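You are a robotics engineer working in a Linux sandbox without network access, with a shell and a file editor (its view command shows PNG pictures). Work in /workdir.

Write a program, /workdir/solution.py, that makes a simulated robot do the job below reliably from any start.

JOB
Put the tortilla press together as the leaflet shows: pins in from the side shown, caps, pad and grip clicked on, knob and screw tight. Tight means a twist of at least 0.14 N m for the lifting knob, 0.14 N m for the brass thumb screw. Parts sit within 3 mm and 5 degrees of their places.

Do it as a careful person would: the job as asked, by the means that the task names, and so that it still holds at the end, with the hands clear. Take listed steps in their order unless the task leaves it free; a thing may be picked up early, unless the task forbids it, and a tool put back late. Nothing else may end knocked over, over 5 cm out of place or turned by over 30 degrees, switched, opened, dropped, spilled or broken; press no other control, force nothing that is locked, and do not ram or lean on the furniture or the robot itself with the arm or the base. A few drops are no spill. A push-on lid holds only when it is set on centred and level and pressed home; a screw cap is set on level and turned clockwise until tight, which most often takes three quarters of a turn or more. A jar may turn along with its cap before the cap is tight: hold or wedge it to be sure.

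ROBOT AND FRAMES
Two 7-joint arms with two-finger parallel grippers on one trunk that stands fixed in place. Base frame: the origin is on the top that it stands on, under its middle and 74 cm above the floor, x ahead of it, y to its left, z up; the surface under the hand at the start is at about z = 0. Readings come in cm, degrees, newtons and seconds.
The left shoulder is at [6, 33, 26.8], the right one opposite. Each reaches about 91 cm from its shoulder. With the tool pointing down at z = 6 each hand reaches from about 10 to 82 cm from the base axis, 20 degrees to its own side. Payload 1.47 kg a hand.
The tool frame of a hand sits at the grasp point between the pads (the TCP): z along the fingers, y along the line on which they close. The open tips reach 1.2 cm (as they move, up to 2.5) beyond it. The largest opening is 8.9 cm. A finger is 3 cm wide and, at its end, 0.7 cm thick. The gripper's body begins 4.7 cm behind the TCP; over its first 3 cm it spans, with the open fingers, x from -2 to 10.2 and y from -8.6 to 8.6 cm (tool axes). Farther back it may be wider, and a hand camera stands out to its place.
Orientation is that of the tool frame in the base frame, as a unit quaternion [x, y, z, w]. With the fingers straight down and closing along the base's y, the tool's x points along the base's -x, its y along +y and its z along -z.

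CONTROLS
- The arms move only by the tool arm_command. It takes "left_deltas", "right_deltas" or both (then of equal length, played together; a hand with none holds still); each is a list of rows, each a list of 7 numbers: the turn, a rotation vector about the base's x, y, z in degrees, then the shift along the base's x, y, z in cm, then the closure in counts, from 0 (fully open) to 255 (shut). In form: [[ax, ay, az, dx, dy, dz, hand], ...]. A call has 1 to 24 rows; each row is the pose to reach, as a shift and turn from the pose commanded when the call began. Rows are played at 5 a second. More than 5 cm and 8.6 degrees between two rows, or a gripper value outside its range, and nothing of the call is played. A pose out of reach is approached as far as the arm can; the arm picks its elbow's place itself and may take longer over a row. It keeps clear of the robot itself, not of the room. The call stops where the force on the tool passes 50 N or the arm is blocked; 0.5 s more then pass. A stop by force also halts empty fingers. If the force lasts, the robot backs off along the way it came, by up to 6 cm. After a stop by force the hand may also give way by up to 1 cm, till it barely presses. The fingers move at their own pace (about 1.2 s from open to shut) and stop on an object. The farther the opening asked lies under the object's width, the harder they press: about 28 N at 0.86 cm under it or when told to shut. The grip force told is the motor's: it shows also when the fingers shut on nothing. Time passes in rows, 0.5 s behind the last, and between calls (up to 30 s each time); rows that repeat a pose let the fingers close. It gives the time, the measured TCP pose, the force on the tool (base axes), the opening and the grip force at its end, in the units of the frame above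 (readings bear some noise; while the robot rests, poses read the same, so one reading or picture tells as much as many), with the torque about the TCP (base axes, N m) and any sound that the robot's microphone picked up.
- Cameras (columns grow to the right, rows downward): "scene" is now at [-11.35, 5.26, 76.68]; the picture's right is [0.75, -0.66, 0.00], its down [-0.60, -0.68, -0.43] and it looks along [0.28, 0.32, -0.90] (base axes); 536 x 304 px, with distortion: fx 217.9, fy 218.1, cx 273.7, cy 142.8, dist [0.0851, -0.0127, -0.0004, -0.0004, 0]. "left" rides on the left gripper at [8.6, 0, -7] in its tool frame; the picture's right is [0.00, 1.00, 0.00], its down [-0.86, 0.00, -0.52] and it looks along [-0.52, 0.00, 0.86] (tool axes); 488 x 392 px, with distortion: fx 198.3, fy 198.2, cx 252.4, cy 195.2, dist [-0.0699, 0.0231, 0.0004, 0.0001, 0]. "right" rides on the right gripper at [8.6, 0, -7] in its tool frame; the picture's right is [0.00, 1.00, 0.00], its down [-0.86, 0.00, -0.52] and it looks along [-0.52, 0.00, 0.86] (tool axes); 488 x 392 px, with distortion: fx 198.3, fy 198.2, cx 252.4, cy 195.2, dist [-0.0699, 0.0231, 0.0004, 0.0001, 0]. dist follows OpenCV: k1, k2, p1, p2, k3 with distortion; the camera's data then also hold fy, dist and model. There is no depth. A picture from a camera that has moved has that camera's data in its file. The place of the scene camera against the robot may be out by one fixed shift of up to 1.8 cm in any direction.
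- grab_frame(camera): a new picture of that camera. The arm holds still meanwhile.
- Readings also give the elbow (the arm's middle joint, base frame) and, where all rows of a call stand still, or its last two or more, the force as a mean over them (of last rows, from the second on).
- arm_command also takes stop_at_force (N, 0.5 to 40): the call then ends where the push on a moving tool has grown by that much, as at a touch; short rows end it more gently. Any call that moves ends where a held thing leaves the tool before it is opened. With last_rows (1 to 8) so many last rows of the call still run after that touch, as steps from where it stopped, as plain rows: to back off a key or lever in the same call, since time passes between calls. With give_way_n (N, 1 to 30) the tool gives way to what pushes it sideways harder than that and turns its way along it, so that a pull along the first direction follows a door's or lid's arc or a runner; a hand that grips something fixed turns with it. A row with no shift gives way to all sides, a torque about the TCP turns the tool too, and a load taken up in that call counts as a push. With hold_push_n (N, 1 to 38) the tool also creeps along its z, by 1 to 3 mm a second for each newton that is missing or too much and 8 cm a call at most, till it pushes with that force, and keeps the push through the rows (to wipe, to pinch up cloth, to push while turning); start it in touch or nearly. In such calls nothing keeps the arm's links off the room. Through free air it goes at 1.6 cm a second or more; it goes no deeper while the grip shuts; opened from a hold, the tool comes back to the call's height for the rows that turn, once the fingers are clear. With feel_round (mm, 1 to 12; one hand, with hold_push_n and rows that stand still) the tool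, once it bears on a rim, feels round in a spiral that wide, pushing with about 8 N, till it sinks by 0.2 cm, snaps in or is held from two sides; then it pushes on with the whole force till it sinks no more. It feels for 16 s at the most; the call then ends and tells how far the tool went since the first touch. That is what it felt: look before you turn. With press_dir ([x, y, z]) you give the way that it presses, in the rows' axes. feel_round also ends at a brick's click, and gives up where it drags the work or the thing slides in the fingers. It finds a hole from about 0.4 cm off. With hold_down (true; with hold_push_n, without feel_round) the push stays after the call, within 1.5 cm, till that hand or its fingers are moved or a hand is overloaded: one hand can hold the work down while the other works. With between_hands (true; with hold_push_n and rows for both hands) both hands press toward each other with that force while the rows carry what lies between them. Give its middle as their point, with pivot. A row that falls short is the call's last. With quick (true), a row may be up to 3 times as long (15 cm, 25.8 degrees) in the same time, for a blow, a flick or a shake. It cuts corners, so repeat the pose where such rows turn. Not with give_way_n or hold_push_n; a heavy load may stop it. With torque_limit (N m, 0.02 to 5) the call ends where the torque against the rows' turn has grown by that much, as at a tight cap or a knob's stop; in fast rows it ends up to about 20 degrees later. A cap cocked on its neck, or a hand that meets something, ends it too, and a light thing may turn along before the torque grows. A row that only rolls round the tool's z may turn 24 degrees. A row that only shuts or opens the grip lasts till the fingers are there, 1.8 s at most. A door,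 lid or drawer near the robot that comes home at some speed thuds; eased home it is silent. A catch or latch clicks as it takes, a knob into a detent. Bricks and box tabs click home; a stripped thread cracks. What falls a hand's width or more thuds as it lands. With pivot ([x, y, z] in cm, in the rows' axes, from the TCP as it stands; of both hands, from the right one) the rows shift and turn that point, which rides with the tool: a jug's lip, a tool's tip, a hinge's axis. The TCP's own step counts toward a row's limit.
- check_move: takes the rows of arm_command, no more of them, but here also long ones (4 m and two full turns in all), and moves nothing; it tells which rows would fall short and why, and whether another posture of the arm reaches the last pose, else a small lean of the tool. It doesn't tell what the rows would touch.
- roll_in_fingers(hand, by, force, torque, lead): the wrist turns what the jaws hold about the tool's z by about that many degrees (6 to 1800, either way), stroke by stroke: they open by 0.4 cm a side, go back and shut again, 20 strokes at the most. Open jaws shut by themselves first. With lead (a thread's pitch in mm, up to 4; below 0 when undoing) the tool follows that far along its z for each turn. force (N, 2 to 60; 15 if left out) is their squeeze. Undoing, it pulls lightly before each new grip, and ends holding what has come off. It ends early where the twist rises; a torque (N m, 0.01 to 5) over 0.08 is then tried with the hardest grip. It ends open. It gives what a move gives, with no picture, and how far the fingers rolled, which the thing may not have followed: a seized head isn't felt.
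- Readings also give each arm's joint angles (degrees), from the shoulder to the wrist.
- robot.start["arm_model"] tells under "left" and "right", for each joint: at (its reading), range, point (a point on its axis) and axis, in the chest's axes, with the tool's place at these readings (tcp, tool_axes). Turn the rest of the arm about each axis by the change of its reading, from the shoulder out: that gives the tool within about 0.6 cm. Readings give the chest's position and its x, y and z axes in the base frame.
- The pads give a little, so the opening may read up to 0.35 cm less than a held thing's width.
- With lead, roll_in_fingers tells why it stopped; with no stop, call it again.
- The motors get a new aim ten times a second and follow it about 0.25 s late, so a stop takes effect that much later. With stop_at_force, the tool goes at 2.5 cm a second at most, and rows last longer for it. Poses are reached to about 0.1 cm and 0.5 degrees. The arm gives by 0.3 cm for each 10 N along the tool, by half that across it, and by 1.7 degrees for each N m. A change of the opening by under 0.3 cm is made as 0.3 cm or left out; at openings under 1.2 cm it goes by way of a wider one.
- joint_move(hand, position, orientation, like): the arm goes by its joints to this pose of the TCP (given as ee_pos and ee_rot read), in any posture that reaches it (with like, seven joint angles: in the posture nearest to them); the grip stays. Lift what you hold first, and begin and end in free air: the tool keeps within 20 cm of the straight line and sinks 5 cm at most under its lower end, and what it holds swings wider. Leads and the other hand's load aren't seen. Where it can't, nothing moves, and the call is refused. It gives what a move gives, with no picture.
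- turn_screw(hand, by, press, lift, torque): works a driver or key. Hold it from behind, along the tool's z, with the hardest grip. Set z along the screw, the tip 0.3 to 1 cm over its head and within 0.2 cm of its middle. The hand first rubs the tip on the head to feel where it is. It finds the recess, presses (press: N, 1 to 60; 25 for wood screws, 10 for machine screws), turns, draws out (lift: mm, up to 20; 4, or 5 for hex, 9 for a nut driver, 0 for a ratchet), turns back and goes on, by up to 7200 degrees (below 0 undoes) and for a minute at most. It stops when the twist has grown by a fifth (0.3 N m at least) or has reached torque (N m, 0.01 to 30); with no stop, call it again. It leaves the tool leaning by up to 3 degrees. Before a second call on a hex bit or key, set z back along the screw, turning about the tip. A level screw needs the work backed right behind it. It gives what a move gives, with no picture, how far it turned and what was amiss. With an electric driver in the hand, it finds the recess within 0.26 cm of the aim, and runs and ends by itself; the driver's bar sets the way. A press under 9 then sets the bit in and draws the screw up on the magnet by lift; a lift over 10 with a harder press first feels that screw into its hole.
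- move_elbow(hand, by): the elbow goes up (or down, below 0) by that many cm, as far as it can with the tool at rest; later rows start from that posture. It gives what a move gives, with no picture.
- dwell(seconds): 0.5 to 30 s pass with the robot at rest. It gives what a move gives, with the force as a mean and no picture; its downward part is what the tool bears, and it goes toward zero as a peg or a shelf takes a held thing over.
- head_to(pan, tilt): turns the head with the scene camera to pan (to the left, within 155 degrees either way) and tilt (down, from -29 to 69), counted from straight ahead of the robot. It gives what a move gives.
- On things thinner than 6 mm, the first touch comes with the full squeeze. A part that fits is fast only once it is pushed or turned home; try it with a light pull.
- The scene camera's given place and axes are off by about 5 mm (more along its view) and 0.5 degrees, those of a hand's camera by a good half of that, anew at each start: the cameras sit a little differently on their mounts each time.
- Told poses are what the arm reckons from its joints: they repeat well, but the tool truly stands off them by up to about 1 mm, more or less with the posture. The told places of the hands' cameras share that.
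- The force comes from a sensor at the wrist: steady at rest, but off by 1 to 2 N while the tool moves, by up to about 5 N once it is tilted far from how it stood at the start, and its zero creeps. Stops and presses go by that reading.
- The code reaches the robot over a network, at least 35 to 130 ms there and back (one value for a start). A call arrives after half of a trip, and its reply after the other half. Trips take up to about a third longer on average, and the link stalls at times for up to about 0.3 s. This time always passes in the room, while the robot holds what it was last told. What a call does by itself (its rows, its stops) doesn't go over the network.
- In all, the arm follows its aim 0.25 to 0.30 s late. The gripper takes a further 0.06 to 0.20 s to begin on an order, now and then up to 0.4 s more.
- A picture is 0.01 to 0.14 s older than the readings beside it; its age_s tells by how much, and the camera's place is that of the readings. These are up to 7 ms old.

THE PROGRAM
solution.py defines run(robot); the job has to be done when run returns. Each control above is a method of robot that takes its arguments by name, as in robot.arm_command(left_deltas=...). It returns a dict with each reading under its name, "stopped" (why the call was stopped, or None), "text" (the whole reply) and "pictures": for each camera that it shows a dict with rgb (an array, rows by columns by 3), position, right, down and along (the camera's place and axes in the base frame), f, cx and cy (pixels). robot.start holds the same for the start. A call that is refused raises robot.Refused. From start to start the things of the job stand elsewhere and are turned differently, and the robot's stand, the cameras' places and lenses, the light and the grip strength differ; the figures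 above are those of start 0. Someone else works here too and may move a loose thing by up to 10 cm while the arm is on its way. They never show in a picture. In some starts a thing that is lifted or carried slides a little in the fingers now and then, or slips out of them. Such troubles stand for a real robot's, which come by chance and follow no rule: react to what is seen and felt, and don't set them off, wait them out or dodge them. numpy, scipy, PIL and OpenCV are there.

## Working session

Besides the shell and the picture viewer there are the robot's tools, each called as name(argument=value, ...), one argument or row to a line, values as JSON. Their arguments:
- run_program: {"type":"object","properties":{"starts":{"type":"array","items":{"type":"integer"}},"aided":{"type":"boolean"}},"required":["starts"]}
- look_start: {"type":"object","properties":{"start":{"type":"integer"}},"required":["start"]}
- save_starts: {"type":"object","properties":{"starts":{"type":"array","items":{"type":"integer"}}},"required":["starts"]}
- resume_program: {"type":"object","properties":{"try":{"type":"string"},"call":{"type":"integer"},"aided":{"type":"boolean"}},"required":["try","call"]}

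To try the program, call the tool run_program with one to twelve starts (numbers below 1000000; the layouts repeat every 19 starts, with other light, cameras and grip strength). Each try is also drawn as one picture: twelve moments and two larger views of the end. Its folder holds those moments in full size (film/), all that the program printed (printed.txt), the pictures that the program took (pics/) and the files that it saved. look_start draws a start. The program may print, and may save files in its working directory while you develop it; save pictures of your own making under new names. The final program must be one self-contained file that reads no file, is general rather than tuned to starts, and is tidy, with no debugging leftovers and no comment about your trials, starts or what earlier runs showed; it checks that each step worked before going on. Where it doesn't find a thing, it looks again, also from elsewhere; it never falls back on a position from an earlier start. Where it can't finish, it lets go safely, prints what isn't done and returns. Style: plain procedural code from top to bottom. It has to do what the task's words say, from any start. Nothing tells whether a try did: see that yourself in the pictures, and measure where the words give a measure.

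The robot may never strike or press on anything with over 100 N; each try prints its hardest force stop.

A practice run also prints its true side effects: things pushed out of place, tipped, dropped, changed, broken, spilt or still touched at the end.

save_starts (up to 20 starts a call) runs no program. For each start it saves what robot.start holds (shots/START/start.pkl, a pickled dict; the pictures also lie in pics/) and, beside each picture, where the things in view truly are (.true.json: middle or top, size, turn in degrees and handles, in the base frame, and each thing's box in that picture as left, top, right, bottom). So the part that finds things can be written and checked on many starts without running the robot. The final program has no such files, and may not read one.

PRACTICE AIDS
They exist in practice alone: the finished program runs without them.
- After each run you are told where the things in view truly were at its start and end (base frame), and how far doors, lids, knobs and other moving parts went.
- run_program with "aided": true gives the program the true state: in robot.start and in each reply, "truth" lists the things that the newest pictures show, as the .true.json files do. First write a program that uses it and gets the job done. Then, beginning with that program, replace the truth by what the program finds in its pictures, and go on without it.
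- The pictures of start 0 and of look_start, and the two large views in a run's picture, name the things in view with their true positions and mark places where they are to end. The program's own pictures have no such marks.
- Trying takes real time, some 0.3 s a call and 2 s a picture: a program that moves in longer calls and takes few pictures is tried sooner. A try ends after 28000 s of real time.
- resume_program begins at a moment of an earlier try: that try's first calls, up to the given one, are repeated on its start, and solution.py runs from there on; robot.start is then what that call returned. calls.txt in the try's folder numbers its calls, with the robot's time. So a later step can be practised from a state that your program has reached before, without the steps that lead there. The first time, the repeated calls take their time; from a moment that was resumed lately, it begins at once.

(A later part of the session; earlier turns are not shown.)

```bash
cd /workdir && for r in 019_start1 020_start1 024_start4; do echo == $r; cut -c1-260 runs/$r/printed.txt | head -50; done; cat dev/e15.py | cut -c1-220; cat runs/024_start4/pics/061_left.json | head -c 600
```

```text
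== 019_start1
[-17.08 -31.25   0.58 176.3   -3.96  52.68 -98.34] [  5.48 -31.41  -0.54 176.39   3.68  52.79 -82.22]
pre t 724.1 [20.1, 38.42, 5.1] F [-0.4, -0.1, 0.3] M [0.02, -0.09, -0.01] gap 1.54 27.6 None []
[9.1 0.  1.6] yaw 0.00 z-axis [-1.  0.  0.] [9.1  0.02 1.61] yaw -0.96 z-axis [-1. -0. -0.] 0.7676056338028169
[30.22 26.74 -0.02] yaw -84.18 z-axis [0. 0. 1.] 0.673202614379085
[ 4.33 -9.55  3.63] [-0.13 -0.29  0.5 ] ["stopped in row 5 (left hand): the force on the tool changed by as much as was asked; the commanded pose now lies on the row's line, as far along as the tool got"]
[([20.7, 26.0, 3.5], -174.0, 90)] [([29.9, 26.7, 4.9], -84.0, 90)]
[-1.    1.85  1.92] yaw -90.06 z-axis [-0.  1.  0.] 0.8703703703703703
grip grip t 744.8 [35.52, 4.1, 3.61] F [-0.5, -0.1, 0.5] M [0.01, -0.05, 0.0] gap 1.82 27.7 None []
lift t 746.4 [35.57, 4.07, 4.64] F [-0.4, -0.2, 0.2] M [0.02, -0.06, -0.01] gap 1.79 27.7 None []
[3.89 0.   1.67] yaw 158.79 z-axis [-1.    0.    0.01] [ 3.94 -0.04  1.72] yaw 41.76 z-axis [-1.    0.01 -0.  ] 0.6037735849056604
[-0.02 -9.55  3.61] yaw 0.30 z-axis [ 0.   -0.01  1.  ] 0.9253731343283582
[ 0.04 19.2   3.29] [-0.08 -0.8  -0.  ] ["stopped in row 6 (left hand): the force on the tool changed by as much as was asked; the commanded pose now lies on the row's line, as far along as the tool got"]
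[ 0.07 19.01  3.23] [-0.02 -0.2  -0.  ] []
[ 0.01 18.85  3.23] [-0.03 -0.3   0.2 ] []
[-0.   18.6   3.29] [ 0.06 -0.41 -0.  ] []
[ 0.04 18.37  3.26] [-0.06 -0.6  -0.1 ] []
[ 0.1  18.26  3.23] [ 0.18 -0.22  0.1 ] []
[ 0.08 18.04  3.28] [-0.12 -0.19 -0.2 ] []
[ 0.07 17.83  3.25] [ 0.18 -0.22 -0.1 ] []
[ 0.02 17.67  3.22] [ 0.01  0.1  -0.1 ] []
[ 0.03 17.44  3.2 ] [ 0.14 -0.62 -0.  ] []
[ 0.03 17.2   3.29] [ 0.22 -0.83 -0.1 ] []
[ 0.05 17.01  3.26] [ 0.06 -0.41 -0.1 ] []
[ 0.01 16.88  3.22] [ 0.21  0.08 -0.  ] []
[([41.2, 28.0, 6.7], -85.0, 92)] [([29.8, 26.8, 4.9], -84.0, 90)] [([30.2, 26.7, 2.4], -85.0, 0)]
== 020_start1
[-0.23 13.2   5.18] [ 0.05 -0.51 -0.3 ] 2.18 []
[-0.22 13.02  5.18] [ 0.42  0.16 -0.1 ] 2.18 []
[-0.19 12.8   5.15] [-0.12 -0.19 -0.3 ] 2.18 []
[-0.24 12.72  5.23] [0.21 2.09 0.3 ] 2.18 []
[-0.17 12.68  5.38] [0.83 5.24 0.8 ] 2.18 []
[-0.15 12.63  5.43] [0.68 6.67 1.1 ] 2.18 []
[-0.11 12.59  5.53] [1.08 9.64 1.4 ] 2.18 []
[-0.09 12.51  5.66] [ 0.74 11.28  1.5 ] 2.18 []
[-0.09 12.48  5.79] [ 1.39 14.63  2.3 ] 2.18 []
[-0.02 12.35  5.76] [ 0.36 15.44  2.8 ] 2.18 ['heard: snap']
[([36.8, 27.4, 7.6], -84.0, 87)] [([29.7, 26.7, 5.5], -85.0, 87)] [([30.2, 26.7, 2.4], -85.0, 0)]
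[([37.1, 27.4, 6.8], -84.0, 90)] [([29.8, 26.7, 4.9], -84.0, 90)] [([30.2, 26.7, 2.4], -85.0, 0)]
== 024_start4
[ 0.29 -0.05 -0.3 ] 0.8752265925828637
[11.99  0.71  0.  ] yaw -0.00 z-axis [0. 0. 1.] 0.864
knob grip t 21.1 [11.95, 0.69, 3.6] F [-0.1, -0.2, 0.1] M [0.01, 0.0, 0.0] gap 2.8 27.6 None []
27.9 [-36.4, -15.9, -1.4, 163.5, -0.2, 32.4, 12.6] [-37.59 -15.97  -0.08 163.48   0.58  32.57  12.  ]
[0.04 0.   3.6 ] yaw 9.87 z-axis [ 0.   -0.01 -1.  ] [ 0.05 -0.    3.65] yaw 9.87 z-axis [ 0.01 -0.01 -1.  ] 0.9047619047619048
[24.4  53.06  0.15] yaw 134.24 z-axis [-0.01  0.02  1.  ] 0.8811188811188811
[-5.01 -2.17  1.72] [-0.2  0.   0.3] ["stopped in row 7 (left hand): the force on the tool changed by as much as was asked; the commanded pose now lies on the row's line, as far along as the tool got"]
[([29.4, 51.1, 3.5], 28.0, 1)]
released [([29.4, 51.1, 3.5], 28.0, 1)]
pull [-0.1 -0.2 -0.3]
[([29.4, 51.1, 4.0], 28.0, 1)]
turned [ 0.3 -0.8  0.1] []
released [([29.5, 51.0, 3.5], -2.0, 1)]
pull [-0.8 -0.6 -3.7]
[([29.5, 50.9, 3.8], -3.0, 2)]
52.0 [-32.0, -12.8, -6.1, 163.9, -3.3, 28.8, -15.1]
roll t 71.8 [29.21, 50.81, 5.43] F [-0.1, -0.2, -0.2] M [0.03, -0.01, 0.0] gap 4.13 0.1 None ['fingers rolled: 360.0', 'strokes: 3']
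[10.9, -20.1, -55.1, 163.2, -31.4, 32.6, -175.3]
[([29.3, 50.9, 3.3], -2.0, 0)]
[51.29 -8.26  0.  ] yaw -0.00 z-axis [0. 0. 1.] 0.9857142857142858
screw grip t 87.7 [51.31, -8.29, 3.62] F [-0.3, 0.2, 0.2] M [-0.02, -0.04, 0.0] gap 2.48 28.5 None []
94.1 [-54.8, -13.7, -2.2, 162.5, -1.1, 30.9, -5.8] [-56.79 -13.74   0.03 162.46  -0.25  31.06  -6.39]
[-0.04  0.    3.62] yaw 9.76 z-axis [ 0.01  0.   -1.  ] [-0.    0.01  3.62] yaw 9.76 z-axis [ 0.01 -0.   -1.  ] 0.06666666666666667
[24.39 53.21  0.14] yaw 131.14 z-axis [-0.01  0.01  1.  ] 0.7777777777777778
[ 4.97 -2.16  1.2 ] [-0.1 -0.1  0.1] []
[([51.8, -9.2, 0.9], 176.0, 56)]
released [([51.8, -9.2, 0.9], 176.0, 56)]
pull [-0.2 -0.1  0. ]
[([51.8, -9.2, 0.9], 176.0, 56)]
turned [ 0.  -0.1  0.1] []
released [([51.8, -9.2, 0.9], 176.0, 56)]
pull [ 0.  -0.1 -0.2]
[([51.8, -9.2, 0.9], 176.0, 56)]
120.1 [-50.5, -8.7, -6.7, 162.6, -2.4, 25.9, -35.0]
roll t 122.2 [22.71, 58.41, 4.48] F [-0.3, -0.2, 0.3] M [-0.01, -0.03, -0.01] gap 0.0 16.2 the jaws are shut, and hold nothing ['fingers rolled: 0.0', 'strokes: 0', 'stopped: the jaws are shut, and hold nothing']
[-50.5, -8.7, -6.7, 162.6, -2.5, 25.9, -35.0]
[([51.8, -9.2, 0.9], 176.0, 56)]
def run(robot):
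    begin(robot); h='left'
    vs=[]
    swing('right',pointing_down((26,-38,36),0))
    swing(h,pointing_down((30,30,34),10,-15))
    for g in (2,8.9,5): set_gap(h,g); vs.append(look(h))
    MOUNT[h],q=fit_mount(h,vs); print(MOUNT[h][:3,3],q)
    tr={t['name']:t for t in robot.start['truth']+NOW['truth']}
    t=tr['top plate']; P=flat(*t['centre'][:2],t['yaw'])@flat(0,-1.5,0,0.1)
    for name,tn,site,top,zg in (('knob','lifting knob',(-5,-2.2),2.26,1.2),('screw','brass thumb screw',(5,-2.2),1.85,1.2)):
        set_gap(h,4.8); S=flat(*tr[tn]['centre'][:2],0)
        G=pointing_down(S[:3,3]+[0,0,zg+2.4],10)
        travel(h,raised(G,7.5),14); v=look(h)
        S,q=fit(SHAPES[name],S,[v],np.array([.5,.5,.03,.003,.003,.001])); print(pose_str(S),q)
        G=pointing_down(S[:3,3]+[0,0,zg+2.4],10)
        settle(h,G); set_gap(h,0); say(name+' grip',h)
        held=inverse(tool(h))@S; held[1,3]=0
        shift(h,(0,0,8))
        def goal(z):
            c=at(P,(*site,z)); R=pointing_down((0,0,0),50)[:3,:3]; return frame(c-R@held[:3,3],R)
        travel(h,goal(top+1.0),14); v=look(h); print(NOW['clock'],NOW[h+'_joint angles'],posture(h,tool(h)))
        h2,q=fit(SHAPES[name],held,[v],np.array([.2,.03,.1,.03,.03,.001]),held=h,about=(0,0,2)); print(pose_str(held),pose_str(h2),q); held=h2
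        P,q=fit(SHAPES['plate'],P,[v],np.array([.3,.3,.05,.01,.01,.03]),others=[(SHAPES[name],tool(h)@h2)]); print(pose_str(P),q)
        settle(h,goal(top+.3))
        shift(h,(0,0,-1),.15,stop_at_force=4); print(at(inverse(P)@tool(h)@held,(0,0,0)),force(h),extra())
        look(h); print(truth(tn))
        set_gap(h,4.8); note(robot.dwell(seconds=2)); look(h); print('released',truth(tn))
        set_gap(h,0); shift(h,(0,0,.5),.1); print('pull',force(h)); look(h); print(truth(tn)); shift(h,(0,0,-1),.15,stop_at_force=4)
        shift(h,(0,0,0),turning=(0,0,-30)); print('turned',force(h),extra()); set_gap(h,4.8); note(robot.dwell(seconds=1)); look(h); print('released',truth(tn))
        set_gap(h,0); shift(h,(0,0,.5),.1); print('pull',force(h)); look(h); print(truth(tn)); shift(h,(0,0,-1),.15,stop_at_force=4)
        print(NOW['clock'],NOW[h+'_joint angles']); note(robot.roll_in_fingers(hand=h,by=360,force=15,torque=0.2,lead=1.0)); say('roll',h); print(NOW[h+'_joint angles']); look(h); print(truth(tn))
        set_gap(h,4.8); shift(h,(0,0,5))
{"position": [59.86, -6.55, 14.64], "right": [0.1791, -0.9838, 0.0013], "down": [-0.8396, -0.1521, 0.5214], "along": [-0.5128, -0.0945, -0.8533], "f": 198.3, "cx": 252.4, "cy": 195.2, "fy": 198.2, "dist": [-0.0699, 0.0231, 0.0004, 0.0001, 0], "model": "radial", "age_s": 0.018}
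```

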